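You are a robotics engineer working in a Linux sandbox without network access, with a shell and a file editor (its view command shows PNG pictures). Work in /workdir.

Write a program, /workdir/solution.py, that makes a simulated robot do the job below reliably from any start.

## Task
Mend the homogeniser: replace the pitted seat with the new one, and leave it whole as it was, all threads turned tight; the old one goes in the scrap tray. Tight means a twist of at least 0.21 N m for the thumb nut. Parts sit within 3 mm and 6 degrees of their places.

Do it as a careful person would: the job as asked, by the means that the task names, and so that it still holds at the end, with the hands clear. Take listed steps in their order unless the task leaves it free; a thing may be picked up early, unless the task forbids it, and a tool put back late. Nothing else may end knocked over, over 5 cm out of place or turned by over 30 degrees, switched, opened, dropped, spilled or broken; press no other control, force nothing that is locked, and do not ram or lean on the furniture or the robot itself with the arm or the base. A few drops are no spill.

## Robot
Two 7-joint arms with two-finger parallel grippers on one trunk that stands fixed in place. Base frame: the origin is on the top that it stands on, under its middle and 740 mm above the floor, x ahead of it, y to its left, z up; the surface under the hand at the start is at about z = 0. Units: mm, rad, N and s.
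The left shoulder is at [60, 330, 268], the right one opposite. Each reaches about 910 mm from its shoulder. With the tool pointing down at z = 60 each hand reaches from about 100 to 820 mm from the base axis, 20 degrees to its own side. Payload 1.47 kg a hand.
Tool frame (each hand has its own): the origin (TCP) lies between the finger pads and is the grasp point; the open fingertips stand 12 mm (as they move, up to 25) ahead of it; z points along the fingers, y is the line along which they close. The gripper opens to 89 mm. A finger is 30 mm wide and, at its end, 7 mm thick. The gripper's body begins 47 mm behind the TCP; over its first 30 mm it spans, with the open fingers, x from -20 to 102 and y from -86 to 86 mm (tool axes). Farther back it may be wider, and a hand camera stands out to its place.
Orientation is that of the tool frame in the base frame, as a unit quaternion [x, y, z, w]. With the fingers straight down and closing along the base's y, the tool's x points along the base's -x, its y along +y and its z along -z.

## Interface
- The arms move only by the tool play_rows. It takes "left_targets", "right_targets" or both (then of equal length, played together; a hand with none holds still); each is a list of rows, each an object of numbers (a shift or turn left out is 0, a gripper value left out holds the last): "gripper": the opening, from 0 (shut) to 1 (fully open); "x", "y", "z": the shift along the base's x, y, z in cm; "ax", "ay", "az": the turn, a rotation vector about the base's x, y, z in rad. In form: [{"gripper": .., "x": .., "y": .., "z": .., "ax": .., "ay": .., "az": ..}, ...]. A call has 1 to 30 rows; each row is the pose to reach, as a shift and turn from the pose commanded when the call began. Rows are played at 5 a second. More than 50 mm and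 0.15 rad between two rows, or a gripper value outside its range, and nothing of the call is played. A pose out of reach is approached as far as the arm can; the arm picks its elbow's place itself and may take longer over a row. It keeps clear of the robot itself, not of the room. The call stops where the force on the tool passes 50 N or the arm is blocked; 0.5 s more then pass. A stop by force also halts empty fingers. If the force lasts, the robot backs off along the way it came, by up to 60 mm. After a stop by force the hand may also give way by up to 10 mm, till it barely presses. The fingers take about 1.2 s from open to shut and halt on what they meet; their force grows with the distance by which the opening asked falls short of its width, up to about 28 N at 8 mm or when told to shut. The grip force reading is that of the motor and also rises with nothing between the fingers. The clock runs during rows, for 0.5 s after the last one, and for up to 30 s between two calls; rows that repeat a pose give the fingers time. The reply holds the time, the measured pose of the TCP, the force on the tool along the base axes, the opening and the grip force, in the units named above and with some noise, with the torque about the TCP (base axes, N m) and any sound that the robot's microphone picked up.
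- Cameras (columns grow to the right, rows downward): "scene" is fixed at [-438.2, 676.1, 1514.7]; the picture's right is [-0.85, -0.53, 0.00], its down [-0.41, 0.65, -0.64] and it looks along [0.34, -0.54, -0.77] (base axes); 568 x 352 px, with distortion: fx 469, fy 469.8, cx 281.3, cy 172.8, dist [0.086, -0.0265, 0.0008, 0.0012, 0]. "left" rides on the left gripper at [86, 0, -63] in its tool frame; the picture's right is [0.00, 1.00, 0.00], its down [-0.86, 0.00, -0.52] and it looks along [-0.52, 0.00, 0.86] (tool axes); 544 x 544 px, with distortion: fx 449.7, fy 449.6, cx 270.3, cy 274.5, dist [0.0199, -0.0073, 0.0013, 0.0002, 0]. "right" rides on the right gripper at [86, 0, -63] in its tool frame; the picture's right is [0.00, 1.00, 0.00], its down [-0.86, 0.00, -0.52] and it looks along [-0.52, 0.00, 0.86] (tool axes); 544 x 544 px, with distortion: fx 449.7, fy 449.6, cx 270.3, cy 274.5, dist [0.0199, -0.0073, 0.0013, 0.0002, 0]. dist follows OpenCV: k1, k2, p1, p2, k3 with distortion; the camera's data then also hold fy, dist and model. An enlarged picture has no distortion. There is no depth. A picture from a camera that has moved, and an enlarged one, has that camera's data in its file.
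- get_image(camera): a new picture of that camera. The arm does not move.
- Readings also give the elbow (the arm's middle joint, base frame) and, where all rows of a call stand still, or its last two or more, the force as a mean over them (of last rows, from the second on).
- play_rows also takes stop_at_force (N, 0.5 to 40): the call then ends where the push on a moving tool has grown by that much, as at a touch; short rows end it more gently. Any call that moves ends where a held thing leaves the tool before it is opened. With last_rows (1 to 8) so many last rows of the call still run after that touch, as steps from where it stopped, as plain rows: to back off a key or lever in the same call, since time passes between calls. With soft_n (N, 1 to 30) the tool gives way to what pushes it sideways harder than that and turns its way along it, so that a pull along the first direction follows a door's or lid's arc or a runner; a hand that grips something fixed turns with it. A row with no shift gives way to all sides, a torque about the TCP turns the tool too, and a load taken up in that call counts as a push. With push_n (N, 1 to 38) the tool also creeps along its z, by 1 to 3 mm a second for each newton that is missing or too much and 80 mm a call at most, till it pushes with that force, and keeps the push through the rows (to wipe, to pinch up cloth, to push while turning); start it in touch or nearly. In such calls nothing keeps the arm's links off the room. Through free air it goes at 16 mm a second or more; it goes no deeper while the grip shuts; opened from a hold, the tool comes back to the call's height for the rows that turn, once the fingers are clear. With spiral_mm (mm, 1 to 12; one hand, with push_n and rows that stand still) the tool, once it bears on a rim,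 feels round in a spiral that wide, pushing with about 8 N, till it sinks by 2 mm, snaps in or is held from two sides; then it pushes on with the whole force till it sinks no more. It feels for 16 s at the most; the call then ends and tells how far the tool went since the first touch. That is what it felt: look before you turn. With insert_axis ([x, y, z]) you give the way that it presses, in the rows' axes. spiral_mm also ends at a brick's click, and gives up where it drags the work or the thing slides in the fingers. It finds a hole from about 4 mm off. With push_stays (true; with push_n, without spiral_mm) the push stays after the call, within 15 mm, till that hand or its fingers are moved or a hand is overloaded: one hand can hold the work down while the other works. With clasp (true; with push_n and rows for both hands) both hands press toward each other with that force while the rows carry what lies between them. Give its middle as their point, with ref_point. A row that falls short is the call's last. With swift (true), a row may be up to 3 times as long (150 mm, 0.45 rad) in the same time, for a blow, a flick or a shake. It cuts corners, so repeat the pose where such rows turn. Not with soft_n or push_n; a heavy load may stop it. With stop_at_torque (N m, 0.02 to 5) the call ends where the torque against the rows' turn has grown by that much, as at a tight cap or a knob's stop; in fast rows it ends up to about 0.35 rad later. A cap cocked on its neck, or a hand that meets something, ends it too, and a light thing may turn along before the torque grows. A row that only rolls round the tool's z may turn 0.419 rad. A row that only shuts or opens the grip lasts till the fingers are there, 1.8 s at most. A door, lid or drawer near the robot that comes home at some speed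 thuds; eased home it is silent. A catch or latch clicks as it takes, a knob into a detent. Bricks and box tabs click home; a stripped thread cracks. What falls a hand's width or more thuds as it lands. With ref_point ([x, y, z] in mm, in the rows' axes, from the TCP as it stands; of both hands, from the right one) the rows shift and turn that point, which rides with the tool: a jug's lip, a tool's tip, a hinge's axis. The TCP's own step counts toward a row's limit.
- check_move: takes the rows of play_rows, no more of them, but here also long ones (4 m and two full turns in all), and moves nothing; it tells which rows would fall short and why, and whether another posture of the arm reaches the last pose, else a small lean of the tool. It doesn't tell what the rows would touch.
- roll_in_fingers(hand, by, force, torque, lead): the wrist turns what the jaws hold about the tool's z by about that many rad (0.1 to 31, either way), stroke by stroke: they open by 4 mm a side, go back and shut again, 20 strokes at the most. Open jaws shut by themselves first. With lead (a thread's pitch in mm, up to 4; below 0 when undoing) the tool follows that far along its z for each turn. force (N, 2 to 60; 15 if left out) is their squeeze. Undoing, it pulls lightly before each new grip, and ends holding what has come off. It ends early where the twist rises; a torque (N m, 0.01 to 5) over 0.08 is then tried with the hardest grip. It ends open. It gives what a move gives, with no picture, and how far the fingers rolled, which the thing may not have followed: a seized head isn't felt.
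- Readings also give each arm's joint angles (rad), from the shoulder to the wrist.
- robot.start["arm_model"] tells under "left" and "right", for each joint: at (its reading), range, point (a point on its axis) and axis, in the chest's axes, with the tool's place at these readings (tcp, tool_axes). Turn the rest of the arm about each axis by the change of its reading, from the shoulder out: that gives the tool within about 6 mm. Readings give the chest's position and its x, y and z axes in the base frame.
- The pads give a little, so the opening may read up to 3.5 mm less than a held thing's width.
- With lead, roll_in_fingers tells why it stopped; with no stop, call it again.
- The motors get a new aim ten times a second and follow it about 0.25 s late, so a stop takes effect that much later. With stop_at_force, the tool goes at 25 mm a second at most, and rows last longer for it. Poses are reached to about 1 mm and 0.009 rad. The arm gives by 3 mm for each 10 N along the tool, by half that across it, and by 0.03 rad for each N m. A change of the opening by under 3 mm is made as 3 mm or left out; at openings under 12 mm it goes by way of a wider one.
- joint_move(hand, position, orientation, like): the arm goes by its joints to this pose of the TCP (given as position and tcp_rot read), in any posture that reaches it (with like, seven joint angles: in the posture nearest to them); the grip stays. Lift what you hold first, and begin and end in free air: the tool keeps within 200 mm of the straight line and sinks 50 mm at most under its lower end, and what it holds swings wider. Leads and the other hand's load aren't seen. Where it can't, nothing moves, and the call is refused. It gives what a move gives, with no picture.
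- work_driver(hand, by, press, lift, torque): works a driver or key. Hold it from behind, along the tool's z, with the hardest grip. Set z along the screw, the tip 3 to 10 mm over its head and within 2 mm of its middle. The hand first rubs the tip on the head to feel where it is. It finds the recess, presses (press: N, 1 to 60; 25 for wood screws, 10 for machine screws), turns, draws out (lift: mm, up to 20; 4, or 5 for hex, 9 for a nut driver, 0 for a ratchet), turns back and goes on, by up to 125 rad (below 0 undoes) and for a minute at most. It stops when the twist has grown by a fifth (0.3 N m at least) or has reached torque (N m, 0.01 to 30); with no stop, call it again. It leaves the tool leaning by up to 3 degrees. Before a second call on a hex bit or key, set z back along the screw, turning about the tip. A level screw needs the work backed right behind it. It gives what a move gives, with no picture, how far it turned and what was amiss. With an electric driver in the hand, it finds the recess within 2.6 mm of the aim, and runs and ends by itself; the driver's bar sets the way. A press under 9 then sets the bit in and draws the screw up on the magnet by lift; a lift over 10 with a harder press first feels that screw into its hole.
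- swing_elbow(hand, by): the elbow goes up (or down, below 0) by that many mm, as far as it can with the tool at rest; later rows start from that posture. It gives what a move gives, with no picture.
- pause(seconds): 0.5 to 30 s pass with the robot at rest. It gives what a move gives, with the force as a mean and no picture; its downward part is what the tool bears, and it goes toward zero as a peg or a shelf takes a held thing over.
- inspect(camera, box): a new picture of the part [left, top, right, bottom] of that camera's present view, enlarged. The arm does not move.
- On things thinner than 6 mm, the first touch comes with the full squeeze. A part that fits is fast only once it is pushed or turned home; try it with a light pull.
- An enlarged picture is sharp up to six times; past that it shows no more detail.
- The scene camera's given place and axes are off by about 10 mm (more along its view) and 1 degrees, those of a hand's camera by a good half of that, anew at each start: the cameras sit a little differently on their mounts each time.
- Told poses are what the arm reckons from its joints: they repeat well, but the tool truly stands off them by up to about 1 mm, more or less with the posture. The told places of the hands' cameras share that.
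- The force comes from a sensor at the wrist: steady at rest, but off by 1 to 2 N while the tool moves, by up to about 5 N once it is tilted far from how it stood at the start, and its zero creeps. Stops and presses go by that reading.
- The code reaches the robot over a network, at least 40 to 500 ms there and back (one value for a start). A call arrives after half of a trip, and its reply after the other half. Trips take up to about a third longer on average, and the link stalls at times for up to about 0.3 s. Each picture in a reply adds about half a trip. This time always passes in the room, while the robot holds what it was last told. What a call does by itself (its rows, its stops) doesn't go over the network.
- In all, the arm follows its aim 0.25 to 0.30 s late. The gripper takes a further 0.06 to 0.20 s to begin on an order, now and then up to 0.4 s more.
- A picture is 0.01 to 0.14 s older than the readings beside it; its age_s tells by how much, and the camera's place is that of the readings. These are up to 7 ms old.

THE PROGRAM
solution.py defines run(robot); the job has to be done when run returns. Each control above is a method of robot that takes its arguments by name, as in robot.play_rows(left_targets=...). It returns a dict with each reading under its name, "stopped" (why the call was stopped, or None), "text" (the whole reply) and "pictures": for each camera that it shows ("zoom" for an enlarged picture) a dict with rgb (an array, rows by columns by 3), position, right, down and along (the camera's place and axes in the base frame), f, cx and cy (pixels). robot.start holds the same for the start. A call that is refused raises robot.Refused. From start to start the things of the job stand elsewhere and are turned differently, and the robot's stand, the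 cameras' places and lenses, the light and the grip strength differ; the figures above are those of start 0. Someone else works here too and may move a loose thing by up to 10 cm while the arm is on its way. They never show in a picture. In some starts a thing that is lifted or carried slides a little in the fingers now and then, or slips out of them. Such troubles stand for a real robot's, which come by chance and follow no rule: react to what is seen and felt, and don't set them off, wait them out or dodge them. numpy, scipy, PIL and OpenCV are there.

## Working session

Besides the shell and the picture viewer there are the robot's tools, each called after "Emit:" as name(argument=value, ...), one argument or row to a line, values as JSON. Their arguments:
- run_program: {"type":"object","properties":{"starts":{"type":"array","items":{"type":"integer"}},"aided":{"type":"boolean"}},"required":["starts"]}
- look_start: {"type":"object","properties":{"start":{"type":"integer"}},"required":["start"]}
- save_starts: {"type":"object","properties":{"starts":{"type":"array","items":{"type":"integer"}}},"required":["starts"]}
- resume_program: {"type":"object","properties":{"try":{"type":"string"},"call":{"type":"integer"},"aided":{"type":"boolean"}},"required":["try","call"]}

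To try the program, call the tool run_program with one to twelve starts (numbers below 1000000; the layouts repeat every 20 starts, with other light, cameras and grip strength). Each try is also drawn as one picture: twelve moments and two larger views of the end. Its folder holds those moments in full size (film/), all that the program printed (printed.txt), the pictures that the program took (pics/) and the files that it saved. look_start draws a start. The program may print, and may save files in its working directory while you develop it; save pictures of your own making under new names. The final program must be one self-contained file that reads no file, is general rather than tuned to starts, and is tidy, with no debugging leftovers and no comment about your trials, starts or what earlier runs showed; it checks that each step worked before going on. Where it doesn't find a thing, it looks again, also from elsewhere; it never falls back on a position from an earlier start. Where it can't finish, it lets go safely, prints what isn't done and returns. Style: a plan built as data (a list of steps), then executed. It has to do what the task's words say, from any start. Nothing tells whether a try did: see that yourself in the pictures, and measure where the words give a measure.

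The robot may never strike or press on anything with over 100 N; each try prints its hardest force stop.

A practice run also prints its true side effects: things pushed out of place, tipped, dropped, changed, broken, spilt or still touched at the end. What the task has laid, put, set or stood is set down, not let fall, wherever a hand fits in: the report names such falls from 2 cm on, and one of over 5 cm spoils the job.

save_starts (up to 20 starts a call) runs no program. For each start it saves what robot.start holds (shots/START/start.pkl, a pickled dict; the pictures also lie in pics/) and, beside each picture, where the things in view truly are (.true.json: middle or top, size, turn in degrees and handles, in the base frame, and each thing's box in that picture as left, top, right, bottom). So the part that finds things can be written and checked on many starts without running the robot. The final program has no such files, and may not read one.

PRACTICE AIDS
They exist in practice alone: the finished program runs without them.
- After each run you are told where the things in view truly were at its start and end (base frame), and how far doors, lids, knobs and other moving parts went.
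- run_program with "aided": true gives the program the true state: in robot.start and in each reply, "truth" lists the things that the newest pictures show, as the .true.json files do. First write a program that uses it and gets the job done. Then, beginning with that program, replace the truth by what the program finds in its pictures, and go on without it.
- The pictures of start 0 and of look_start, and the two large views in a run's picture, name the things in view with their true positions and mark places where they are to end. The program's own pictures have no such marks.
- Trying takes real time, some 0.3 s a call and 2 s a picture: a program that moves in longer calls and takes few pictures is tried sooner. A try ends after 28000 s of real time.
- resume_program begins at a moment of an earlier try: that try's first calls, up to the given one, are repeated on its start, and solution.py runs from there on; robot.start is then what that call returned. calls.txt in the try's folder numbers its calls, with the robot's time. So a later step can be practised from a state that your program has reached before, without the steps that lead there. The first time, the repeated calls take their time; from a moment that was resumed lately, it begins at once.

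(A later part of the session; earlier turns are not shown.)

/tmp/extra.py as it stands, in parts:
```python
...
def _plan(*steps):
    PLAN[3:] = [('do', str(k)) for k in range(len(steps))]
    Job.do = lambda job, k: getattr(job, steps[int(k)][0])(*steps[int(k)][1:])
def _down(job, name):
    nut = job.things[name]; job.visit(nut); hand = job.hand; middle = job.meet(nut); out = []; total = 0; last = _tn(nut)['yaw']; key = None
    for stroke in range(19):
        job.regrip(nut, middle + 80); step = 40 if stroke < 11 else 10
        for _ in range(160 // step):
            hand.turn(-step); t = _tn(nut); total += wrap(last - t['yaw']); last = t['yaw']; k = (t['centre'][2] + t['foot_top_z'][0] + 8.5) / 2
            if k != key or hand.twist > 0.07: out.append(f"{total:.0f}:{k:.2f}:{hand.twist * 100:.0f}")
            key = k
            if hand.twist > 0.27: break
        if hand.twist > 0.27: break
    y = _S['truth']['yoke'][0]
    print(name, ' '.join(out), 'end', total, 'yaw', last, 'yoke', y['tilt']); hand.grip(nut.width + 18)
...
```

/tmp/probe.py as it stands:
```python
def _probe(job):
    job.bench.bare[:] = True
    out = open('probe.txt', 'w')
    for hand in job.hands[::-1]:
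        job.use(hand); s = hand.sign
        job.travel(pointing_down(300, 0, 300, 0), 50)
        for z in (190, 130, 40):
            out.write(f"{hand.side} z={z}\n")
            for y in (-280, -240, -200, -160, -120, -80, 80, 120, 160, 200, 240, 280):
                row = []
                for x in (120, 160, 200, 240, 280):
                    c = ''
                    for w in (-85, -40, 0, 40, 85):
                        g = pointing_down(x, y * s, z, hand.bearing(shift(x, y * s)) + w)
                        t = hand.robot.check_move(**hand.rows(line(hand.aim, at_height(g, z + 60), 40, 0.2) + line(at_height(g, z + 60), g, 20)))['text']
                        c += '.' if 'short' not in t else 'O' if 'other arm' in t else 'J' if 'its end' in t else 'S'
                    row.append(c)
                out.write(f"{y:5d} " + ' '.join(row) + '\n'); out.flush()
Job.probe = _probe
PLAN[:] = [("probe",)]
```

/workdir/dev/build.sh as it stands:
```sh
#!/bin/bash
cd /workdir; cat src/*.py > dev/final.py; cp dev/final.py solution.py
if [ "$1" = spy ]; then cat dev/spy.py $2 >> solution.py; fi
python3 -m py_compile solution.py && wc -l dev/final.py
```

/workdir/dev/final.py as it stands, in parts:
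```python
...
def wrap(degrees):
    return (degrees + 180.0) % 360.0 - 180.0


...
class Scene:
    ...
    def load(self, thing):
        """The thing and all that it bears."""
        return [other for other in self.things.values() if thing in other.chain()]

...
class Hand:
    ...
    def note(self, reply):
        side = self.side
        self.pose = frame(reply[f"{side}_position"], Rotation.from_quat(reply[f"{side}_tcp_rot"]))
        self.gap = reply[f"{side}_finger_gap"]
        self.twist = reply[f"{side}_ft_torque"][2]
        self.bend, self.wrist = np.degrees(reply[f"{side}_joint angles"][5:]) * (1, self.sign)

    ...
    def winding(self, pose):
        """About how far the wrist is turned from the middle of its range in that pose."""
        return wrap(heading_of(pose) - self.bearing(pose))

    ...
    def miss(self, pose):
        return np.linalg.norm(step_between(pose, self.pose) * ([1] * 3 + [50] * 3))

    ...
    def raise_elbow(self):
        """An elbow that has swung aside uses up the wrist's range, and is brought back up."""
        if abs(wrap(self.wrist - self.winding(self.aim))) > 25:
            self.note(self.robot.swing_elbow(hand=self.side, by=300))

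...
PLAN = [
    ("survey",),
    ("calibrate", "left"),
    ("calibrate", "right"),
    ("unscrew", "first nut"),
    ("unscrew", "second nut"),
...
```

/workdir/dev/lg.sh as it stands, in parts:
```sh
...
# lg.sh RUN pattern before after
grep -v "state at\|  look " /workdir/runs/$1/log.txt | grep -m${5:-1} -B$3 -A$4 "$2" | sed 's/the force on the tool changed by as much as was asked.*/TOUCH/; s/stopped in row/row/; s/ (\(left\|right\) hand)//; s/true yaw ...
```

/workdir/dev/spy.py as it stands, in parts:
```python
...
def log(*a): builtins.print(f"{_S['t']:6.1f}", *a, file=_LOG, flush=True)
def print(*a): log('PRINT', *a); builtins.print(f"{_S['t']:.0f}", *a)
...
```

```bash
cd /workdir; grep -v "state at\|  look " runs/035_start44/log.txt | awk '/STEP unscrew second/{p=1} p' | grep -n "play[0-9]* \[[^]]*,\(1[89][0-9]\.[0-9]\)\]\|STEP\|TOUCH\|as much as" | sed 's/the force on the tool changed by as much as was asked.*/TOUCH/' | cut -c1-150 | head -40
```

```text
1: 291.1 STEP unscrew second nut cpu 90
2: 296.5   #125 r play17 [325.8,-196.5,189.8] h121 F[-0.2,-0.7,0.2] Tz0.0 g47.9 J[39,-33,-12,153,-7,60,-88]  
5: 303.5   #128 r play22 [305.1,-161.9,190.1] h34 F[-0.3,-1.0,0.2] Tz-0.01 g47.9 J[24,-33,10,153,6,60,-5]  
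69: 434.9   #194 r play9 [441.5,-299.6,28.2] h-0 F[-0.4,-0.7,0.8] Tz-0.01 g29.6 J[12,8,-8,147,2,26,3] stopped in row 8 (right hand): TOUCH
74: 439.9 STEP fit first nut cpu 93
86: 466.4   #213 r play10 [346.7,-229.9,140.7] h31 F[-0.6,-0.7,0.4] Tz-0.01 g29.9 J[21,-25,-2,157,-1,50,-11] stopped in row 8 (right hand): TOUCH
88: 469.4   #215 r play4 [346.8,-230.0,180.9] h31 F[-0.5,-0.9,-0.2] Tz-0.01 g47.6 J[21,-30,-2,153,-1,58,-11]  
89: 475.7   #217 r play25 [325.7,-196.4,189.9] h-59 F[-0.2,-0.9,0.0] Tz-0.01 g47.6 J[6,-34,20,153,13,61,75]  
92: 478.5   #220 r play1 [325.8,-196.4,189.9] h-59 F[-0.2,-0.9,-0.2] Tz-0.01 g47.6 J[6,-34,20,153,13,61,75]  
95: 485.2   #223 r play20 [346.4,-230.5,190.0] h19 F[-0.2,-0.8,-0.2] Tz-0.01 g47.6 J[18,-31,1,152,1,59,-1]  
227: 664.8 STEP unscrew first nut cpu 97
228: 669.4   #355 r play17 [325.9,-196.2,193.7] h-59 F[-0.4,-1.1,-0.4] Tz-0.02 g47.3 J[4,-35,21,152,14,62,74]  
231: 676.0   #358 r play20 [346.5,-229.6,193.0] h19 F[-0.6,-1.0,-0.5] Tz-0.02 g47.3 J[17,-31,3,151,1,60,-1]  
235: 680.1 STEP free_hand cpu 98
238: 684.5   #363 r play5 [346.5,-230.3,193.9] h19 F[-0.4,-0.9,-0.3] Tz-0.02 g59.2 J[18,-31,1,151,1,60,-1]  
239: 684.5 STEP unscrew first nut cpu 98
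240: 689.8   #365 r play20 [326.2,-196.3,192.9] h-59 F[-0.4,-1.0,-0.3] Tz-0.02 g47.3 J[4,-35,21,152,13,62,75]  
243: 696.4   #368 r play20 [346.2,-230.2,193.1] h19 F[-0.4,-0.8,-0.3] Tz-0.02 g47.3 J[17,-31,2,152,1,60,-1]  
247: 700.5 STEP free_hand cpu 100
250: 704.6   #373 r play5 [346.1,-230.1,193.0] h19 F[-0.5,-0.9,-0.6] Tz-0.01 g59.2 J[17,-32,2,152,1,60,-1]  
251: 704.6 STEP unscrew first nut cpu 100
252: 709.9   #375 r play20 [325.7,-196.4,192.7] h-59 F[-0.7,-1.1,-0.2] Tz-0.02 g47.3 J[4,-35,21,152,14,61,74]  
255: 716.4   #378 r play20 [346.1,-229.9,193.2] h19 F[-0.6,-0.7,-0.3] Tz-0.02 g47.3 J[17,-31,2,152,1,60,-1]  
259: 720.5 STEP free_hand cpu 101
262: 724.8   #383 r play5 [346.3,-229.9,193.4] h19 F[-0.5,-0.7,-0.5] Tz-0.02 g59.2 J[17,-31,2,151,1,60,-1]  
263: 724.8 STEP unscrew first nut cpu 101
264: 730.1   #385 r play20 [326.0,-195.9,192.8] h-59 F[-0.6,-0.8,-0.3] Tz-0.02 g47.3 J[5,-35,20,152,13,61,74]  
267: 736.7   #388 r play20 [346.8,-229.8,193.1] h19 F[-0.7,-0.7,-0.5] Tz-0.01 g47.3 J[17,-31,2,151,1,60,-1]  
271: 740.8 STEP free_hand cpu 102
274: 745.1   #393 r play5 [346.8,-229.9,193.2] h19 F[-0.6,-0.8,-0.5] Tz-0.01 g59.2 J[17,-31,2,151,1,60,-1]  
275: 745.1 STEP unscrew first nut cpu 102
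276: 750.4   #395 r play20 [325.9,-195.6,192.8] h-59 F[-0.6,-0.9,-0.6] Tz-0.02 g47.3 J[4,-35,21,152,14,62,74]  
279: 757.0   #398 r play20 [346.5,-230.1,192.8] h19 F[-0.5,-1.1,-0.5] Tz-0.01 g47.3 J[17,-31,2,151,1,60,-1]  
283: 761.1 STEP free_hand cpu 103
286: 765.5   #403 r play5 [345.8,-230.3,193.2] h19 F[-0.5,-0.9,-0.7] Tz-0.02 g59.2 J[18,-31,1,152,1,60,-1]  
287: 765.5 STEP unscrew first nut cpu 103
288: 770.7   #405 r play20 [325.5,-195.5,192.7] h-59 F[-0.6,-1.0,-0.4] Tz-0.01 g47.3 J[5,-35,21,152,13,62,75]  
291: 777.3   #408 r play20 [346.4,-229.4,192.8] h19 F[-0.6,-0.9,-0.5] Tz-0.01 g47.3 J[17,-31,2,151,1,60,-1]  
295: 781.4 STEP free_hand cpu 104
298: 785.7   #413 r play5 [345.8,-229.3,193.5] h19 F[-0.6,-1.0,-0.5] Tz-0.01 g59.2 J[17,-31,2,152,1,60,-1]  
```

```bash
cd /workdir; grep -v "state at\|  look " runs/035_start44/log.txt | awk '/#223 /{p=1} /#343 /{p=0} p' | sed 's/the force on the tool changed by as much as was asked.*/TOUCH/' | awk '{print $2,$4,$5,$6,$8,$9}' | tr '\n' ';' | cut -c1-7000
```

```text
#223 play20 [346.4,-230.5,190.0] h19 Tz-0.01 g47.6;#224 play2 [347.0,-230.1,163.8] h19 Tz-0.01 g47.6;#225 play10 [346.8,-230.2,141.5] h19 Tz0.0 g47.6;#226 play4 [346.5,-230.1,141.3] h99 Tz-0.01 g47.6;#227 play1 [346.7,-230.1,141.3] h99 Tz-0.02 g28.6;#228 play2 [346.5,-230.0,141.2] h59 Tz0.01 g28.6;#229 play2 [346.4,-229.8,141.1] h19 Tz-0.02 g28.6;#230 play2 [346.4,-229.7,140.7] h-21 Tz-0.03 g28.6;#231 play2 [346.6,-229.6,140.6] h-61 Tz0.03 g28.6;#232 play1 [346.1,-230.2,140.8] h-61 Tz-0.01 g41.1;#233 play7 [346.1,-230.1,140.7] h99 Tz-0.01 g41.1;#234 play1 [347.0,-230.3,140.5] h99 Tz-0.01 g29.6;#235 play2 [346.7,-230.2,140.4] h59 Tz0.02 g29.6;#236 play2 [346.5,-230.0,140.2] h19 Tz-0.01 g29.6;#237 play2 [346.2,-229.7,140.1] h-21 Tz0.02 g29.6;#238 play2 [346.5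,-229.5,139.9] h-61 Tz0.02 g29.6;#239 play1 [346.6,-229.5,140.0] h-61 Tz-0.02 g41.5;#240 play7 [346.3,-230.1,140.2] h99 Tz-0.02 g41.5;#241 play1 [346.6,-230.0,140.2] h99 Tz-0.01 g29.2;#242 play2 [346.6,-230.0,140.0] h59 Tz-0.02 g29.2;#243 play2 [346.6,-229.9,139.9] h19 Tz0.01 g29.2;#244 play2 [346.5,-229.8,139.7] h-21 Tz-0.01 g29.2;#245 play2 [346.6,-229.8,139.6] h-61 Tz-0.02 g29.2;#246 play1 [346.1,-230.4,139.3] h-61 Tz-0.01 g41.1;#247 play7 [346.3,-230.1,139.7] h99 Tz-0.01 g41.1;#248 play1 [346.7,-229.9,139.9] h99 Tz-0.01 g29.2;#249 play2 [346.8,-229.9,139.8] h59 Tz0.0 g29.2;#250 play2 [346.9,-229.6,139.5] h19 Tz-0.01 g29.2;#251 play2 [346.9,-229.7,139.4] h-21 Tz0.01 g29.2;#252 play2 [346.9,-229.8,139.2] h-61 Tz0.0 g29.2;#253 play1 [346.9,-229.8,139.2] h-61 Tz-0.02 g41.1;#254 play7 [346.1,-229.9,139.8] h99 Tz-0.02 g41.1;#255 play1 [346.8,-230.0,139.5] h99 Tz-0.02 g29.6;#256 play2 [346.8,-230.0,139.4] h59 Tz-0.02 g29.6;#257 play2 [346.8,-230.0,139.3] h19 Tz0.0 g29.6;#258 play2 [346.7,-230.0,139.1] h-21 Tz0.02 g29.6;#259 play2 [346.8,-230.0,139.0] h-61 Tz0.01 g29.6;#260 play1 [346.6,-229.9,139.2] h-61 Tz-0.02 g40.8;#261 play7 [346.2,-230.1,139.0] h99 Tz-0.01 g40.8;#262 play1 [346.5,-230.1,139.1] h99 Tz0.02 g28.6;#263 play2 [346.5,-230.1,139.0] h59 Tz-0.03 g28.6;#264 play2 [346.5,-230.0,138.9] h19 Tz-0.03 g28.6;#265 play2 [346.4,-229.9,138.7] h-21 Tz-0.03 g28.6;#266 play2 [346.6,-229.6,138.5] h-61 Tz-0.03 g28.6;#267 play1 [346.6,-229.6,138.5] h-61 Tz-0.02 g41.1;#268 play7 [346.8,-229.6,139.5] h100 Tz-0.02 g41.1;#269 play1 [346.7,-229.9,139.0] h99 Tz-0.01 g29.9;#270 play2 [346.6,-230.1,138.9] h59 Tz-0.03 g29.9;#271 play2 [346.6,-230.0,138.8] h19 Tz-0.01 g29.9;#272 play2 [346.6,-230.0,138.7] h-21 Tz0.01 g29.9;#273 play2 [346.7,-229.9,138.5] h-61 Tz0.0 g29.9;#274 play1 [346.7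,-229.9,138.5] h-61 Tz-0.02 g40.8;#275 play7 [346.3,-229.7,138.1] h99 Tz-0.01 g40.8;#276 play1 [346.5,-229.5,138.1] h99 Tz-0.01 g27.9;#277 play2 [346.7,-229.5,138.0] h59 Tz-0.01 g27.9;#278 play2 [346.8,-229.7,137.8] h19 Tz0.0 g27.9;#279 play2 [346.8,-229.8,137.7] h-21 Tz-0.02 g27.9;#280 play2 [346.8,-229.8,137.6] h-61 Tz-0.02 g27.9;#281 play1 [347.1,-230.1,137.5] h-61 Tz-0.01 g40.8;#282 play7 [346.6,-230.2,137.9] h99 Tz-0.02 g40.8;#283 play1 [346.9,-230.0,137.9] h99 Tz-0.02 g29.9;#284 play2 [346.9,-230.0,137.8] h59 Tz-0.01 g29.9;#285 play2 [347.0,-230.0,137.6] h19 Tz0.0 g29.9;#286 play2 [347.0,-230.0,137.5] h-21 Tz0.0 g29.9;#287 play2 [347.0,-230.0,137.4] h-61 Tz0.01 g29.9;#288 play1 [347.0,-230.0,137.3] h-61 Tz-0.02 g40.8;#289 play7 [346.3,-230.6,138.1] h99 Tz-0.02 g40.8;#290 play1 [346.7,-230.1,137.8] h99 Tz-0.02 g28.9;#291 play2 [346.6,-230.1,137.6] h59 Tz-0.02 g28.9;#292 play2 [346.4,-229.9,137.3] h19 Tz0.02 g28.9;#293 play2 [346.4,-229.6,137.2] h-21 Tz-0.01 g28.9;#294 play2 [346.5,-229.5,137.0] h-61 Tz-0.03 g28.9;#295 play1 [345.9,-230.3,137.0] h-61 Tz-0.01 g40.5;#296 play7 [346.8,-230.5,136.8] h99 Tz-0.01 g40.8;#297 play1 [347.0,-230.4,137.0] h99 Tz-0.01 g29.6;#298 play2 [346.6,-230.3,136.8] h59 Tz0.0 g29.6;#299 play2 [346.4,-230.0,136.7] h19 Tz-0.01 g29.6;#300 play2 [346.3,-229.8,136.8] h-21 Tz0.01 g29.6;#301 play2 [346.5,-229.5,136.6] h-61 Tz0.02 g29.6;#302 play1 [346.6,-229.4,136.6] h-61 Tz-0.01 g40.8;#303 play7 [346.4,-230.3,137.0] h100 Tz-0.01 g40.8;#304 play1 [346.8,-230.1,137.3] h99 Tz-0.01 g29.2;#305 play1 [346.7,-230.1,137.2] h89 Tz0.02 g29.2;#306 play1 [346.7,-230.1,137.2] h79 Tz0.02 g29.2;#307 play1 [346.7,-230.1,137.1] h69 Tz0.02 g29.2;#308 play1 [346.6,-230.1,137.1] h59 Tz0.01 g29.2;#309 play1 [346.6,-230.1,137.1] h49 Tz0.01 g29.2;#310 play1 [346.6,-230.0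,137.1] h39 Tz0.01 g29.2;#311 play1 [346.6,-230.0,137.0] h29 Tz0.02 g29.2;#312 play1 [346.5,-230.0,137.0] h19 Tz0.0 g29.2;#313 play1 [346.5,-229.9,136.9] h9 Tz0.0 g29.2;#314 play1 [346.5,-229.9,136.9] h-1 Tz0.01 g29.2;#315 play1 [346.6,-229.8,136.9] h-11 Tz0.02 g29.2;#316 play1 [346.6,-229.8,136.8] h-21 Tz0.0 g29.2;#317 play1 [346.6,-229.8,136.8] h-31 Tz0.02 g29.2;#318 play1 [346.6,-229.7,136.8] h-41 Tz0.02 g29.2;#319 play1 [346.7,-229.7,136.7] h-51 Tz0.0 g29.2;#320 play1 [346.7,-229.7,136.7] h-61 Tz-0.01 g29.2;#321 play1 [346.0,-230.5,136.8] h-61 Tz-0.01 g41.1;#322 play7 [346.2,-230.4,136.7] h99 Tz-0.01 g41.1;#323 play1 [346.7,-230.0,136.5] h99 Tz0.0 g29.2;#324 play1 [346.6,-230.0,136.5] h89 Tz0.02 g29.2;#325 play1 [346.6,-230.0,136.5] h79 Tz0.0 g29.2;#326 play1 [346.5,-230.0,136.4] h69 Tz0.01 g29.2;#327 play1 [346.5,-229.9,136.4] h59 Tz-0.01 g29.2;#328 play1 [346.5,-229.9,136.4] h49 Tz0.0 g29.2;#329 play1 [346.4,-229.9,136.3] h39 Tz-0.01 g29.2;#330 play1 [346.4,-229.8,136.3] h29 Tz0.0 g29.2;#331 play1 [346.4,-229.8,136.3] h19 Tz-0.01 g29.2;#332 play1 [346.4,-229.7,136.2] h9 Tz-0.01 g29.2;#333 play1 [346.4,-229.7,136.2] h-1 Tz-0.02 g29.2;#334 play1 [346.4,-229.7,136.2] h-11 Tz-0.01 g29.2;#335 play1 [346.4,-229.6,136.2] h-21 Tz0.0 g29.2;#336 play1 [346.4,-229.6,136.1] h-31 Tz0.02 g29.2;#337 play1 [346.5,-229.5,136.1] h-41 Tz0.0 g29.2;#338 play1 [346.5,-229.5,136.1] h-51 Tz0.0 g29.2;#339 play1 [346.5,-229.5,136.0] h-61 Tz0.01 g29.2;#340 play1 [346.5,-229.6,133.7] h-61 Tz-0.01 g41.1;#341 play7 [346.5,-229.8,136.7] h100 Tz-0.01 g41.1;#342 play1 [346.8,-230.0,136.9] h99 Tz-0.01 g29.6;
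```

```bash
cd /workdir; python3 - <<'E'
import sys; sys.path.insert(0,'/workdir/dev'); from ed import sub
sub('6','''            self.hand.raise_elbow()
            self.hand.arrival = goal
''','''            self.hand.arrive(goal)
''')
sub('5','''    def raise_elbow(self):
        """An elbow that has swung aside uses up the wrist's range, and is brought back up."""
        if abs(wrap(self.wrist - self.winding(self.aim))) > 25:
            self.note(self.robot.swing_elbow(hand=self.side, by=300))
''','''    def arrive(self, goal):
        """Ends a journey. An elbow that has swung aside uses up the wrist's range, and is brought back up.
        In free air the hand is where it was told to be, so any drift of the aim can be taken out."""
        if abs(wrap(self.wrist - self.winding(self.aim))) > 25:
            self.note(self.robot.swing_elbow(hand=self.side, by=300))
        if self.miss(self.aim) > 1.5:
            self.aim = self.pose
        self.arrival = goal
''')
E
python3 - <<'E'
import pickle
s=pickle.load(open('/workdir/runs/030_start59/log.pkl','rb'))[-1]
for k,v in s['truth'].items():
    if k in('yoke','thumb nut','valve spring','new seat'): print(k,v)
E
cat > /tmp/x.py <<'E'
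A, B = 'first nut', 'second nut'
FULL = PLAN[3:13]
V = {0: FULL + [('fit', B), ('down', B), ('fit', A), ('down', A)],
     1: FULL + [('fit', B), ('fit', A), ('down', A), ('down', B)],
     2: [('unscrew', A), ('unscrew', B), ('take_off', 'yoke'), ('fit', 'yoke'), ('fit', B), ('fit', A), ('down', A), ('down', B)],
     3: [('unscrew', A), ('unscrew', B), ('fit', B), ('fit', A), ('down', A), ('down', B)]}
_run2 = run
def run(robot):
    b = next(t for t in robot.start['truth'] if t['name'] == 'homogeniser block')['centre']
    v = KEY[min(KEY, key=lambda k: abs(k[0] - b[0]) + abs(k[1] - b[1]))]
    builtins.print('variant', v); _plan(*V[v]); _run2(robot)
E
python3 - <<'E'
import json,glob
K={}
for st,v in ((1,0),(2,0),(3,1),(4,1),(5,2),(6,2),(7,3),(8,3)):
    j=json.load(open(glob.glob(f'/workdir/shots/{st}/pics/*scene.true.json')[0]))
    L=j if isinstance(j,list) else j.get('things',j)
    b=next(t for t in L if t['name']=='homogeniser block')['centre']; K[(b[0],b[1])]=v
print(K); open('/tmp/x.py','a').write(f'KEY = {K}\n')
E
cat dev/probe.py /tmp/x.py > /tmp/extra.py; dev/build.sh spy /tmp/extra.py
```

```text
yoke [{'name': 'yoke', 'centre': [156.0, 73.0, 100.0], 'size': [106.0, 26.0, 12.0], 'yaw': -127.0, 'tilt': 0, 'foot_top_z': [94.0, 106.0]}]
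thumb nut [{'name': 'thumb nut', 'centre': [181.0, 104.0, 114.0], 'size': [30.0, 30.0, 17.0], 'yaw': 107.0, 'tilt': 0, 'foot_top_z': [106.0, 123.0]}, {'name': 'thumb nut', 'centre': [133.0, 40.0, 114.0], 'size': [30.0, 30.0, 17.0], 'yaw': 146.0, 'tilt': 0, 'foot_top_z': [106.0, 123.0]}]
new seat [{'name': 'new seat', 'centre': [157.0, 72.0, 33.0], 'size': [24.0, 24.0, 18.0], 'yaw': 145.0, 'tilt': 0, 'foot_top_z': [24.0, 42.0]}]
valve spring [{'name': 'valve spring', 'centre': [157.0, 71.0, 82.0], 'size': [21.0, 21.0, 24.0], 'yaw': -124.0, 'tilt': 0, 'foot_top_z': [70.0, 94.0]}]
{(298.0, -115.0): 0, (289.0, -150.0): 0, (334.0, -244.0): 1, (326.0, -195.0): 1, (184.0, 57.0): 2, (223.0, -121.0): 2, (336.0, -179.0): 3, (324.0, 252.0): 3}
1478 dev/final.py
```

```bash
cd /workdir; sed -i "s/_plan(\*V\[v\])/_plan(*V[v], ('spin', A, 48, 6), ('spin', B, 48, 6))/" /tmp/x.py
python3 - <<'E'
p='/workdir/dev/probe.py'; s=open(p).read()
s=s.replace("""if k != key or hand.twist > 0.07: out.append(f"{total:.0f}:{k:.2f}:{hand.twist * 100:.0f}")""","""if (k != key and (total < 300 or total > 1700)) or hand.twist > 0.07: out.append(f"{total:.0f}:{k:.2f}:{hand.twist * 100:.0f}")""")
open(p,'w').write(s)
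E
cat dev/probe.py /tmp/x.py > /tmp/extra.py; dev/build.sh spy /tmp/extra.py
```

```text
1478 dev/final.py
```

Emit:
run_program(
  starts=[1,2,3,4,5,6,7,8],
  aided=true,
)

```text
start 1: the program ran to its end; ended at 1179 s after 686 calls; force stops 0; side effects: none; picture: runs/036_start1/film.png
truly, at the start (base frame, mm): homogeniser block middle [298.0, -115.0, 61.0], turned -74.0 degrees; new seat middle [348.0, 299.0, 13.0], turned -88.0 degrees; valve guide middle [298.0, -115.0, 44.0], turned -74.0 degrees; valve plunger middle [298.0, -115.0, 77.0], turned -74.0 degrees; yoke middle [298.0, -115.0, 100.0], turned -73.0 degrees; thumb nut middle [287.0, -77.0, 114.0], turned -74.0 degrees; thumb nut middle [309.0, -153.0, 114.0], turned -74.0 degrees; scrap top [330.0, -428.0, 4.0], turned -103.0 degrees; leaflet middle [521.0, -71.0, 133.0], turned -83.0 degrees; scrap tray middle [330.0, -428.0, 9.0], turned -103.0 degrees; wipes pack middle [635.0, -520.0, 38.0], turned -90.0 degrees
truly, at the end (base frame, mm): homogeniser block middle [298.0, -115.0, 61.0], turned -74.0 degrees; new seat middle [298.0, -115.0, 33.0], turned -164.0 degrees; valve guide middle [298.0, -115.0, 44.0], turned -74.0 degrees; valve plunger middle [298.0, -115.0, 77.0], turned -75.0 degrees; yoke middle [298.0, -115.0, 101.0], turned -73.0 degrees; thumb nut middle [286.0, -77.0, 111.0], turned 128.0 degrees; thumb nut middle [309.0, -153.0, 122.0], turned 27.0 degrees; pitted seat middle [331.0, -429.0, 13.0], turned 167.0 degrees; scrap top [330.0, -428.0, 4.0], turned -103.0 degrees; scrap tray middle [330.0, -428.0, 9.0], turned -103.0 degrees
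variant 0
1057 second nut 40:121.75:-3 120:121.25:-2 279:120.75:2 1721:115.75:-4 1831:115.25:-2 1981:114.75:-1 2122:114.25:1 2262:113.75:-3 2411:113.25:2 2551:112.75:2 2700:112.25:1 2840:111.75:-4 2964:111.75:8 2985:111.25:1 2994:111.25:12 3004:111.25:15 3025:111.25:8 3034:111.25:13 end 3034.0 yaw 80.0 yoke 8
1110 first nut 41:121.75:2 161:121.25:32 end 161.0 yaw -15.0 yoke 7
1142 first nut 48 | -14:7 -9:16 -3:6 3:14 8:13 15:10 20:6 27:15 z 122.0 [113.0, 130.0] yoke 7 [88.0, 114.0]
1170 second nut 48 | 86:28 92:23 98:17 104:10 110:10 116:13 122:14 128:12 z 112.0 [103.0, 120.0] yoke 7 [88.0, 114.0]
1178 The homogeniser is mended.

start 2: the program ran to its end; ended at 1064 s after 697 calls; force stops 0; side effects: none; picture: runs/036_start2/film.png
truly, at the start (base frame, mm): homogeniser block middle [289.0, -150.0, 61.0], turned -115.0 degrees; valve guide middle [289.0, -150.0, 44.0], turned -115.0 degrees; valve plunger middle [289.0, -150.0, 77.0], turned -115.0 degrees; valve spring middle [289.0, -150.0, 82.0], turned -115.0 degrees; yoke middle [289.0, -150.0, 100.0], turned -115.0 degrees; thumb nut middle [306.0, -114.0, 114.0], turned -115.0 degrees; thumb nut middle [272.0, -186.0, 114.0], turned -115.0 degrees; scrap top [328.0, -466.0, 4.0], turned -99.0 degrees; scrap tray middle [328.0, -466.0, 9.0], turned -99.0 degrees; leaflet middle [505.0, -133.0, 133.0], turned -89.0 degrees; wipes pack middle [585.0, -570.0, 38.0], turned -90.0 degrees
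truly, at the end (base frame, mm): homogeniser block middle [288.0, -150.0, 61.0], turned -115.0 degrees; new seat middle [289.0, -150.0, 33.0], turned 155.0 degrees; valve guide middle [289.0, -149.0, 44.0], turned -116.0 degrees; valve plunger middle [288.0, -149.0, 77.0], turned -114.0 degrees; valve spring middle [288.0, -149.0, 82.0], turned -114.0 degrees; yoke middle [287.0, -150.0, 101.0], turned -115.0 degrees; thumb nut middle [305.0, -114.0, 121.0], turned 27.0 degrees; thumb nut middle [271.0, -186.0, 112.0], turned 70.0 degrees; pitted seat middle [329.0, -469.0, 13.0], turned 142.0 degrees; scrap top [328.0, -466.0, 4.0], turned -99.0 degrees; scrap tray middle [328.0, -466.0, 9.0], turned -99.0 degrees; wipes pack middle [585.0, -570.0, 38.0], turned -90.0 degrees
variant 0
677 do 10: the second nut slipped out of the fingers
961 second nut 41:121.75:0 120:121.25:-2 277:120.75:-1 1717:115.75:0 1837:115.25:1 1986:114.75:0 2122:114.25:-2 2271:113.75:1 2417:113.25:0 2557:112.75:0 2702:112.25:0 2842:111.75:0 2996:111.25:8 3006:111.25:9 3016:111.25:9 end 3016.0 yaw 20.0 yoke 7
1015 first nut 41:121.75:1 121:121.25:0 161:121.25:8 199:121.25:8 223:121.25:12 263:121.25:34 end 263.0 yaw -21.0 yoke 7
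1036 first nut 48 | -15:15 -10:16 -3:18 3:11 9:7 15:19 21:16 27:12 z 121.0 [113.0, 130.0] yoke 7 [88.0, 114.0]
1056 second nut 48 | 28:15 34:7 40:16 46:12 52:13 58:9 64:10 70:7 z 112.0 [103.0, 120.0] yoke 7 [89.0, 113.0]
1064 The homogeniser is mended.

start 3: the program ran to its end; ended at 1087 s after 672 calls; force stops 0; side effects: none; picture: runs/036_start3/film.png
truly, at the start (base frame, mm): homogeniser block middle [334.0, -244.0, 61.0], turned -123.0 degrees; new seat middle [349.0, 235.0, 13.0], turned -88.0 degrees; valve guide middle [334.0, -244.0, 44.0], turned -123.0 degrees; valve plunger middle [334.0, -244.0, 77.0], turned -123.0 degrees; yoke middle [334.0, -244.0, 100.0], turned -123.0 degrees; thumb nut middle [356.0, -211.0, 114.0], turned -123.0 degrees; thumb nut middle [312.0, -277.0, 114.0], turned -123.0 degrees; scrap top [372.0, -533.0, 4.0], turned -64.0 degrees; leaflet middle [583.0, -127.0, 133.0], turned -98.0 degrees; scrap tray middle [372.0, -533.0, 9.0], turned -64.0 degrees; spares tray middle [357.0, 235.0, 9.0], turned -88.0 degrees
truly, at the end (base frame, mm): homogeniser block middle [333.0, -244.0, 61.0], turned -124.0 degrees; valve guide middle [334.0, -244.0, 44.0], turned -124.0 degrees; valve plunger middle [333.0, -244.0, 77.0], turned -130.0 degrees; valve spring middle [333.0, -245.0, 82.0], turned -129.0 degrees; yoke middle [333.0, -244.0, 101.0], turned -125.0 degrees; thumb nut middle [356.0, -211.0, 111.0], turned -130.0 degrees; thumb nut middle [311.0, -277.0, 121.0], turned -10.0 degrees; pitted seat middle [374.0, -534.0, 13.0], turned 146.0 degrees; scrap top [372.0, -533.0, 4.0], turned -64.0 degrees; scrap tray middle [372.0, -533.0, 9.0], turned -64.0 degrees
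variant 1
998 first nut 40:121.75:-1 120:121.25:0 241:120.75:0 1723:115.75:0 1833:115.25:-2 1973:114.75:-5 2123:114.25:-2 2270:113.75:-2 2410:113.25:-1 2549:112.75:-5 2700:112.25:-1 2840:111.75:0 2969:111.75:10 2979:111.75:11 2989:111.25:4 3009:111.25:10 3019:111.25:9 3029:111.25:14 3039:111.25:12 end 3039.0 yaw -176.0 yoke 8
1032 second nut 40:121.75:6 80:121.75:13 119:121.75:19 157:121.25:9 188:121.25:37 end 188.0 yaw -59.0 yoke 7
1054 first nut 48 | -167:6 -162:5 -157:3 -152:10 -146:8 -140:9 -135:7 -130:8 z 111.0 [103.0, 120.0] yoke 7 [88.0, 113.0]
1080 second nut 48 | -52:8 -46:8 -40:9 -34:8 -28:6 -22:7 -16:6 -10:6 z 121.0 [113.0, 130.0] yoke 7 [88.0, 114.0]
1086 The homogeniser is mended.

start 4: the program ran to its end; ended at 1377 s after 685 calls; force stops 0; side effects: none; picture: runs/036_start4/film.png
truly, at the start (base frame, mm): homogeniser block middle [326.0, -195.0, 61.0], turned -59.0 degrees; valve guide middle [326.0, -195.0, 44.0], turned -59.0 degrees; valve plunger middle [326.0, -195.0, 77.0], turned -59.0 degrees; valve spring middle [326.0, -195.0, 82.0], turned -59.0 degrees; yoke middle [326.0, -195.0, 100.0], turned -59.0 degrees; thumb nut middle [305.0, -161.0, 114.0], turned -59.0 degrees; thumb nut middle [347.0, -230.0, 114.0], turned -59.0 degrees; scrap top [376.0, -442.0, 4.0], turned -55.0 degrees; leaflet middle [552.0, 26.0, 133.0], turned -86.0 degrees; scrap tray middle [376.0, -442.0, 9.0], turned -55.0 degrees; wipes pack middle [635.0, -520.0, 38.0], turned -90.0 degrees
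truly, at the end (base frame, mm): homogeniser block middle [326.0, -195.0, 61.0], turned -59.0 degrees; new seat middle [325.0, -195.0, 33.0], turned -148.0 degrees; valve guide middle [326.0, -195.0, 44.0], turned -59.0 degrees; valve plunger middle [325.0, -196.0, 77.0], turned -58.0 degrees; valve spring middle [325.0, -195.0, 82.0], turned -59.0 degrees; yoke middle [325.0, -196.0, 101.0], turned -59.0 degrees; thumb nut middle [305.0, -161.0, 122.0], turned -155.0 degrees; thumb nut middle [346.0, -230.0, 111.0], turned -78.0 degrees; pitted seat middle [378.0, -443.0, 13.0], turned -25.0 degrees; scrap top [376.0, -442.0, 4.0], turned -55.0 degrees; scrap tray middle [376.0, -442.0, 9.0], turned -55.0 degrees
variant 1
1254 first nut 40:121.75:5 121:121.25:5 281:120.75:5 1724:115.75:4 1834:115.25:3 1984:114.75:5 2131:114.25:4 2272:113.75:4 2413:113.25:1 2557:112.75:0 2707:112.25:4 2845:111.75:-1 2922:111.75:9 2932:111.75:11 2942:111.75:9 2962:111.75:11 2972:111.75:14 2982:111.75:14 2992:111.25:9 3001:111.25:11 3011:111.25:17 3021:111.25:20 3031:111.25:15 end 3031.0 yaw -109.0 yoke 8
1297 second nut 40:121.75:11 80:121.75:11 101:121.75:14 130:121.75:25 145:121.75:24 174:121.25:37 end 174.0 yaw 159.0 yoke 7
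1331 first nut 48 | -108:14 -107:3 -104:3 -98:-0 -93:9 -88:13 -83:12 -78:12 z 111.0 [103.0, 120.0] yoke 7 [89.0, 113.0]
1369 second nut 48 | 163:8 169:3 176:-1 -179:15 -173:23 -167:14 -161:11 -155:13 z 122.0 [113.0, 130.0] yoke 7 [88.0, 114.0]
1377 The homogeniser is mended.

start 5: the program ran to its end; ended at 915 s after 599 calls; force stops 0; side effects: none; picture: runs/036_start5/film.png
truly, at the start (base frame, mm): homogeniser block middle [184.0, 57.0, 61.0], turned -148.0 degrees; new seat middle [387.0, 200.0, 13.0], turned -108.0 degrees; valve guide middle [184.0, 57.0, 44.0], turned -148.0 degrees; valve plunger middle [184.0, 57.0, 77.0], turned -148.0 degrees; valve spring middle [184.0, 57.0, 82.0], turned -148.0 degrees; yoke middle [184.0, 57.0, 100.0], turned -147.0 degrees; thumb nut middle [218.0, 79.0, 114.0], turned -148.0 degrees; thumb nut middle [150.0, 36.0, 114.0], turned -148.0 degrees; scrap top [334.0, -519.0, 4.0], turned -59.0 degrees; leaflet middle [589.0, -225.0, 133.0], turned -87.0 degrees; spares tray middle [394.0, 198.0, 9.0], turned -108.0 degrees
truly, at the end (base frame, mm): homogeniser block middle [184.0, 58.0, 61.0], turned -148.0 degrees; new seat middle [387.0, 200.0, 13.0], turned -108.0 degrees; valve guide middle [184.0, 58.0, 44.0], turned -148.0 degrees; valve plunger middle [184.0, 58.0, 77.0], turned -148.0 degrees; valve spring middle [184.0, 58.0, 82.0], turned -148.0 degrees; yoke middle [184.0, 59.0, 100.0], turned -148.0 degrees; thumb nut middle [218.0, 79.0, 114.0], turned -164.0 degrees; thumb nut middle [150.0, 36.0, 115.0], turned 143.0 degrees; scrap top [334.0, -519.0, 4.0], turned -59.0 degrees; scrap tray middle [334.0, -519.0, 9.0], turned -59.0 degrees
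variant 2
698 first nut 40:121.75:-1 120:121.25:2 280:120.75:0 1832:115.25:1 1982:114.75:0 2123:114.25:2 2143:114.25:11 2152:114.25:24 2162:114.25:35 end 2162.0 yaw 159.0 yoke 0
862 second nut 40:121.75:-1 120:121.25:3 279:120.75:-2 1720:115.75:4 1840:115.25:2 1980:114.75:4 2128:114.25:3 2138:114.25:13 2148:114.25:22 2158:114.25:27 2161:114.25:34 end 2161.0 yaw 96.0 yoke 0
884 first nut 48 | 159:10 159:27 165:28 171:23 177:14 -177:3 -171:1 -164:2 z 114.0 [106.0, 123.0] yoke 0 [94.0, 106.0]
905 second nut 48 | 101:25 107:23 114:12 119:6 126:-0 132:-0 137:1 143:-0 z 115.0 [106.0, 123.0] yoke 0 [94.0, 106.0]
915 The homogeniser is mended.

start 6: the program ran to its end; ended at 2434 s after 1044 calls; force stops 0; side effects: none; picture: runs/036_start6/film.png
truly, at the start (base frame, mm): homogeniser block middle [223.0, -121.0, 61.0], turned -91.0 degrees; new seat middle [331.0, 217.0, 13.0], turned -93.0 degrees; valve guide middle [223.0, -121.0, 44.0], turned -91.0 degrees; valve plunger middle [223.0, -121.0, 77.0], turned -91.0 degrees; yoke middle [223.0, -121.0, 100.0], turned -91.0 degrees; thumb nut middle [224.0, -81.0, 114.0], turned -91.0 degrees; thumb nut middle [222.0, -161.0, 114.0], turned -91.0 degrees; scrap top [272.0, -617.0, 4.0], turned -109.0 degrees; leaflet middle [496.0, -107.0, 133.0], turned -94.0 degrees; scrap tray middle [272.0, -617.0, 9.0], turned -109.0 degrees
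truly, at the end (base frame, mm): homogeniser block middle [223.0, -121.0, 61.0], turned -91.0 degrees; new seat middle [331.0, 217.0, 13.0], turned -93.0 degrees; valve guide middle [223.0, -121.0, 44.0], turned -91.0 degrees; valve plunger middle [223.0, -121.0, 77.0], turned -91.0 degrees; yoke middle [222.0, -122.0, 100.0], turned -91.0 degrees; thumb nut middle [221.0, 21.0, 9.0], turned 66.0 degrees; thumb nut middle [68.0, -31.0, 9.0], turned 6.0 degrees; scrap top [272.0, -617.0, 4.0], turned -109.0 degrees; scrap tray middle [272.0, -617.0, 9.0], turned -109.0 degrees; wipes pack middle [585.0, -620.0, 38.0], turned -90.0 degrees
variant 2
456 do 4: the fingers missed the second nut
732 do 4: no hand gets a close look at the second nut
1089 do 4: no hand gets a close look at the second nut
1406 do 4: no hand gets a close look at the second nut
1591 do 4: the second nut is nowhere to be seen
1830 do 4: the fingers met something on their way to the second nut
2134 do 4: no hand gets a close look at the second nut
2410 do 4: no hand gets a close look at the second nut
2434 Not done: do 4; do 5; do 6; do 7; do 8; do 9

start 7: the program ran to its end; ended at 810 s after 554 calls; force stops 0; side effects: none; picture: runs/036_start7/film.png
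truly, at the start (base frame, mm): homogeniser block middle [336.0, -179.0, 61.0], turned -136.0 degrees; new seat middle [373.0, 222.0, 13.0], turned -91.0 degrees; valve guide middle [336.0, -179.0, 44.0], turned -136.0 degrees; valve plunger middle [337.0, -179.0, 77.0], turned -136.0 degrees; valve spring middle [337.0, -179.0, 82.0], turned -136.0 degrees; yoke middle [337.0, -179.0, 100.0], turned -136.0 degrees; thumb nut middle [365.0, -151.0, 114.0], turned -136.0 degrees; thumb nut middle [308.0, -207.0, 114.0], turned -136.0 degrees; scrap top [347.0, -598.0, 4.0], turned -123.0 degrees; leaflet middle [598.0, -262.0, 133.0], turned -89.0 degrees; spares tray middle [381.0, 221.0, 9.0], turned -91.0 degrees; glove pack middle [635.0, 270.0, 38.0], turned -90.0 degrees; scrap tray middle [347.0, -598.0, 9.0], turned -123.0 degrees
truly, at the end (base frame, mm): homogeniser block middle [336.0, -179.0, 61.0], turned -136.0 degrees; valve guide middle [336.0, -179.0, 44.0], turned -136.0 degrees; valve plunger middle [336.0, -179.0, 77.0], turned -136.0 degrees; valve spring middle [336.0, -178.0, 82.0], turned -136.0 degrees; yoke middle [336.0, -178.0, 100.0], turned -136.0 degrees; thumb nut middle [365.0, -151.0, 114.0], turned -23.0 degrees; thumb nut middle [307.0, -207.0, 115.0], turned 88.0 degrees; scrap top [347.0, -598.0, 4.0], turned -123.0 degrees; scrap tray middle [347.0, -598.0, 9.0], turned -123.0 degrees
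variant 3
606 first nut 41:121.75:2 120:121.25:3 241:120.75:3 1719:115.75:3 1829:115.25:3 1969:114.75:5 2120:114.25:2 2140:114.25:9 2149:114.25:22 2159:114.25:26 2161:114.25:23 2161:114.25:60 end 2161.0 yaw -62.0 yoke 0
763 second nut 40:121.75:3 120:121.25:1 280:120.75:1 1719:115.75:-1 1839:115.25:3 1978:114.75:0 2128:114.25:5 2143:114.25:19 2153:114.25:24 2161:114.25:58 end 2161.0 yaw 40.0 yoke 0
782 first nut 48 | -62:6 -60:26 -54:28 -48:19 -41:12 -35:6 -29:2 -23:1 z 114.0 [106.0, 123.0] yoke 0 [94.0, 106.0]
804 second nut 48 | 46:28 52:22 58:16 64:8 70:2 76:2 83:1 88:2 z 115.0 [106.0, 123.0] yoke 0 [94.0, 106.0]
810 The homogeniser is mended.

start 8: the program ran to its end; ended at 1016 s after 560 calls; force stops 0; side effects: none; picture: runs/036_start8/film.png
truly, at the start (base frame, mm): homogeniser block middle [324.0, 252.0, 61.0], turned -95.0 degrees; new seat middle [372.0, 560.0, 13.0], turned -92.0 degrees; valve guide middle [324.0, 252.0, 44.0], turned -95.0 degrees; valve plunger middle [324.0, 252.0, 77.0], turned -95.0 degrees; valve spring middle [325.0, 252.0, 82.0], turned -95.0 degrees; yoke middle [325.0, 252.0, 100.0], turned -95.0 degrees; thumb nut middle [328.0, 292.0, 114.0], turned -95.0 degrees; thumb nut middle [321.0, 212.0, 114.0], turned -95.0 degrees; scrap top [317.0, -265.0, 4.0], turned -84.0 degrees; spares tray middle [380.0, 559.0, 9.0], turned -92.0 degrees; leaflet middle [555.0, 217.0, 133.0], turned -87.0 degrees; glove pack middle [635.0, 620.0, 38.0], turned -90.0 degrees
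truly, at the end (base frame, mm): homogeniser block middle [324.0, 252.0, 61.0], turned -95.0 degrees; new seat middle [372.0, 560.0, 13.0], turned -92.0 degrees; valve guide middle [324.0, 252.0, 44.0], turned -95.0 degrees; valve plunger middle [324.0, 252.0, 77.0], turned -95.0 degrees; valve spring middle [324.0, 252.0, 82.0], turned -95.0 degrees; yoke middle [324.0, 252.0, 100.0], turned -95.0 degrees; thumb nut middle [327.0, 292.0, 115.0], turned 180.0 degrees; thumb nut middle [321.0, 212.0, 115.0], turned 135.0 degrees; scrap top [317.0, -265.0, 4.0], turned -84.0 degrees; spares tray middle [380.0, 559.0, 9.0], turned -92.0 degrees; folded blue t-shirt middle [149.0, -712.0, 29.0], turned -89.0 degrees; folded blue t-shirt middle [156.0, -709.0, 9.0], turned -91.0 degrees
variant 3
758 first nut 40:121.75:1 117:121.25:3 277:120.75:4 1716:115.75:4 1835:115.25:3 1971:114.75:4 2120:114.25:0 2146:114.25:19 2155:114.25:25 2162:114.25:65 end 2162.0 yaw 132.0 yoke 0
951 second nut 40:121.75:4 120:121.25:4 281:120.75:5 1720:115.75:4 1841:115.25:3 1982:114.75:4 2130:114.25:2 2139:114.25:12 2149:114.25:25 2159:114.25:28 end 2159.0 yaw 87.0 yoke 0
980 first nut 48 | 138:29 143:18 149:13 156:8 162:1 168:-5 174:1 180:1 z 115.0 [106.0, 123.0] yoke 0 [94.0, 106.0]
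1009 second nut 48 | 93:27 99:20 105:12 111:3 117:-1 123:-0 129:-0 135:1 z 115.0 [106.0, 123.0] yoke 0 [94.0, 106.0]
1016 The homogeniser is mended.
```

```bash
cd /workdir; for r in runs/031_* runs/032_* runs/033_*; do echo == $r; grep STEP $r/log.txt | awk '{printf "%s %s %s; ", $3,$4,$5}' | cut -c1-400; echo; cat $r/printed.txt | cut -c1-520 | head -8; done
```

```text
== runs/031_start44

199 second nut undo 0/-0.2/-59 1/-0.27/-58 1/-0.31/-58 2/-0.26/-57 3/-0.31/-56 3/-0.32/-56 4/-0.31/-55 5/-0.31/-54 7/-0.3/-52 9/-0.29/-51 11/-0.24/-48 13/-0.19/-47 15/-0.19/-45 17/-0.19/-42 19/-0.15/-41 21/-0.11/-39 27/-0.05/-33 34/-0.02/-26 39/-0.03/-21 46/-0.03/-14 51/-0.02/-9 57/-0.02/-2 64/-0.03/4 69/-0.04/9
250 first nut undo 0/-0.26/-59 1/-0.3/-58 1/-0.29/-57 2/-0.29/-57 3/-0.28/-56 3/-0.28/-56 4/-0.3/-55 5/-0.3/-54 7/-0.29/-52 9/-0.27/-50 11/-0.25/-48 13/-0.2/-46 15/-0.19/-44 17/-0.18/-42 19/-0.14/-40 21/-0.12/-38 28/-0.04/-32 34/-0.03/-26 40/-0.02/-19 46/-0.03/-13 51/-0.03/-8 57/-0.02/-2 64/-0.03/5 69/-0.03/11
257 The homogeniser is mended.
== runs/032_start44

1284 second nut undo 1/-0.01/-5 2/-0.01/-4 2/-0.01/-3 3/-0.01/-3 3/0.0/-2 4/-0.01/-1 5/-0.01/0 6/-0.01/0 8/-0.01/2 10/-0.01/4 11/-0.02/6 13/-0.02/8 16/-0.01/10 17/-0.01/12 20/-0.01/14 21/-0.01/16 28/-0.01/22 34/-0.01/28 39/0.0/34 46/-0.01/40 52/-0.01/46 58/-0.01/52 63/-0.01/58 70/-0.01/64
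1330 first nut undo 0/-0.15/11 1/-0.19/11 2/-0.16/11 2/-0.17/11 3/-0.15/11 4/-0.18/11 5/-0.14/11 5/-0.12/11 7/-0.1/11 9/-0.06/11 12/-0.02/11 13/-0.18/12 15/-0.16/14 17/-0.12/16 19/-0.11/18 21/-0.07/20 28/-0.02/26 33/-0.02/32 40/-0.02/38 46/-0.01/44 52/-0.04/50 57/-0.03/55 63/-0.03/61 69/-0.02/67
1337 The homogeniser is mended.
== runs/033_start42
survey cpu 1; calibrate left cpu; calibrate right cpu; unscrew first nut; unscrew second nut; take_off yoke cpu; take_off guide cpu; scrap pitted seat; fit new seat; fit guide cpu; fit plunger cpu; fit spring cpu; fit yoke cpu; fit second nut; fit first nut; run_down first nut; run_down second nut; tighten second nut; tighten first nut; tighten second nut; inspect yoke first; 

1100 second nut 114.0 1/0.31/-54 2/0.28/-53 3/0.36/-53 4/0.27/-53 5/0.29/-53 6/0.35/-52 8/0.26/-52 10/0.29/-52 12/0.25/-52 14/0.19/-51 16/0.19/-51 18/0.16/-51 20/0.14/-51 22/0.07/-51 24/0.11/-51 26/0.32/-51 30/0.25/-47 36/0.41/-42 41/0.39/-38 46/0.26/-33 56/0.24/-23 66/0.1/-13 76/-0.01/-3
1138 first nut 115.0 1/0.1/36 2/0.08/37 3/0.11/38 4/0.09/39 5/0.07/40 6/0.11/41 8/0.08/43 10/0.11/45 12/0.05/47 14/0.06/49 16/0.08/51 18/0.05/53 20/0.07/55 22/0.07/57 24/0.08/59 26/0.08/61 31/0.03/66 37/0.06/71 41/0.06/76 47/0.04/81 56/0.04/91 67/0.01/101 76/0.03/111
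1152 The homogeniser is mended.
== runs/033_start44
survey cpu 1; calibrate left cpu; calibrate right cpu; unscrew first nut; unscrew second nut; take_off yoke cpu; take_off guide cpu; scrap pitted seat; fit new seat; fit guide cpu; fit plunger cpu; fit spring cpu; fit yoke cpu; fit second nut; fit first nut; run_down first nut; run_down second nut; tighten second nut; tighten first nut; tighten second nut; inspect yoke first; 

1270 second nut 115.0 0/0.01/58 1/0.15/59 2/0.23/60 3/0.15/61 4/0.26/62 5/0.24/63 7/0.24/65 9/0.24/67 11/0.24/69 13/0.28/71 15/0.21/73 17/0.22/75 19/0.24/76 21/0.26/78 23/0.25/80 25/0.2/82 30/0.24/87 35/0.24/92 40/0.27/97 45/0.2/102 55/0.15/112 65/0.15/122 76/0.2/132
1320 first nut 114.0 0/0.21/108 1/0.3/109 2/0.28/109 3/0.28/111 4/0.29/111 5/0.29/112 7/0.28/114 9/0.31/116 11/0.27/118 13/0.25/120 15/0.28/121 17/0.25/124 19/0.23/125 21/0.24/127 23/0.2/129 25/0.19/131 30/0.19/136 35/0.18/141 41/0.15/146 45/0.13/151 55/0.08/161 65/0.07/171 75/0.05/-179
1328 The homogeniser is mended.
== runs/033_start58
survey cpu 1; calibrate left cpu; calibrate right cpu; unscrew first nut; unscrew second nut; take_off yoke cpu; take_off guide cpu; scrap pitted seat; fit new seat; fit guide cpu; fit plunger cpu; fit spring cpu; fit yoke cpu; fit second nut; fit first nut; run_down first nut; run_down second nut; tighten second nut; tighten first nut; tighten second nut; inspect yoke first; 

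1218 second nut 114.0 0/0.18/160 1/0.34/161 2/0.4/162 3/0.46/162 4/0.45/163 5/0.45/163 7/0.43/164 9/0.42/165 11/0.43/165 13/0.4/166 15/0.29/166 17/0.37/167 19/0.34/167 22/0.31/168 23/0.31/168 26/0.3/168 30/0.24/168 36/0.11/169 40/0.21/169 45/0.4/172 55/0.25/-178 66/0.22/-168 75/0.28/-159
1268 first nut 115.0 1/0.1/122 2/0.1/123 3/0.09/124 4/0.11/125 5/0.09/126 6/0.04/127 8/0.08/129 10/0.11/131 12/0.08/133 14/0.07/135 16/0.06/137 18/0.09/139 20/0.09/141 22/0.08/143 24/0.09/145 26/0.08/147 31/0.07/152 36/0.06/157 41/0.08/162 46/0.03/167 56/0.03/177 66/-0.01/-173 76/0.04/-163
1274 The homogeniser is mended.
```

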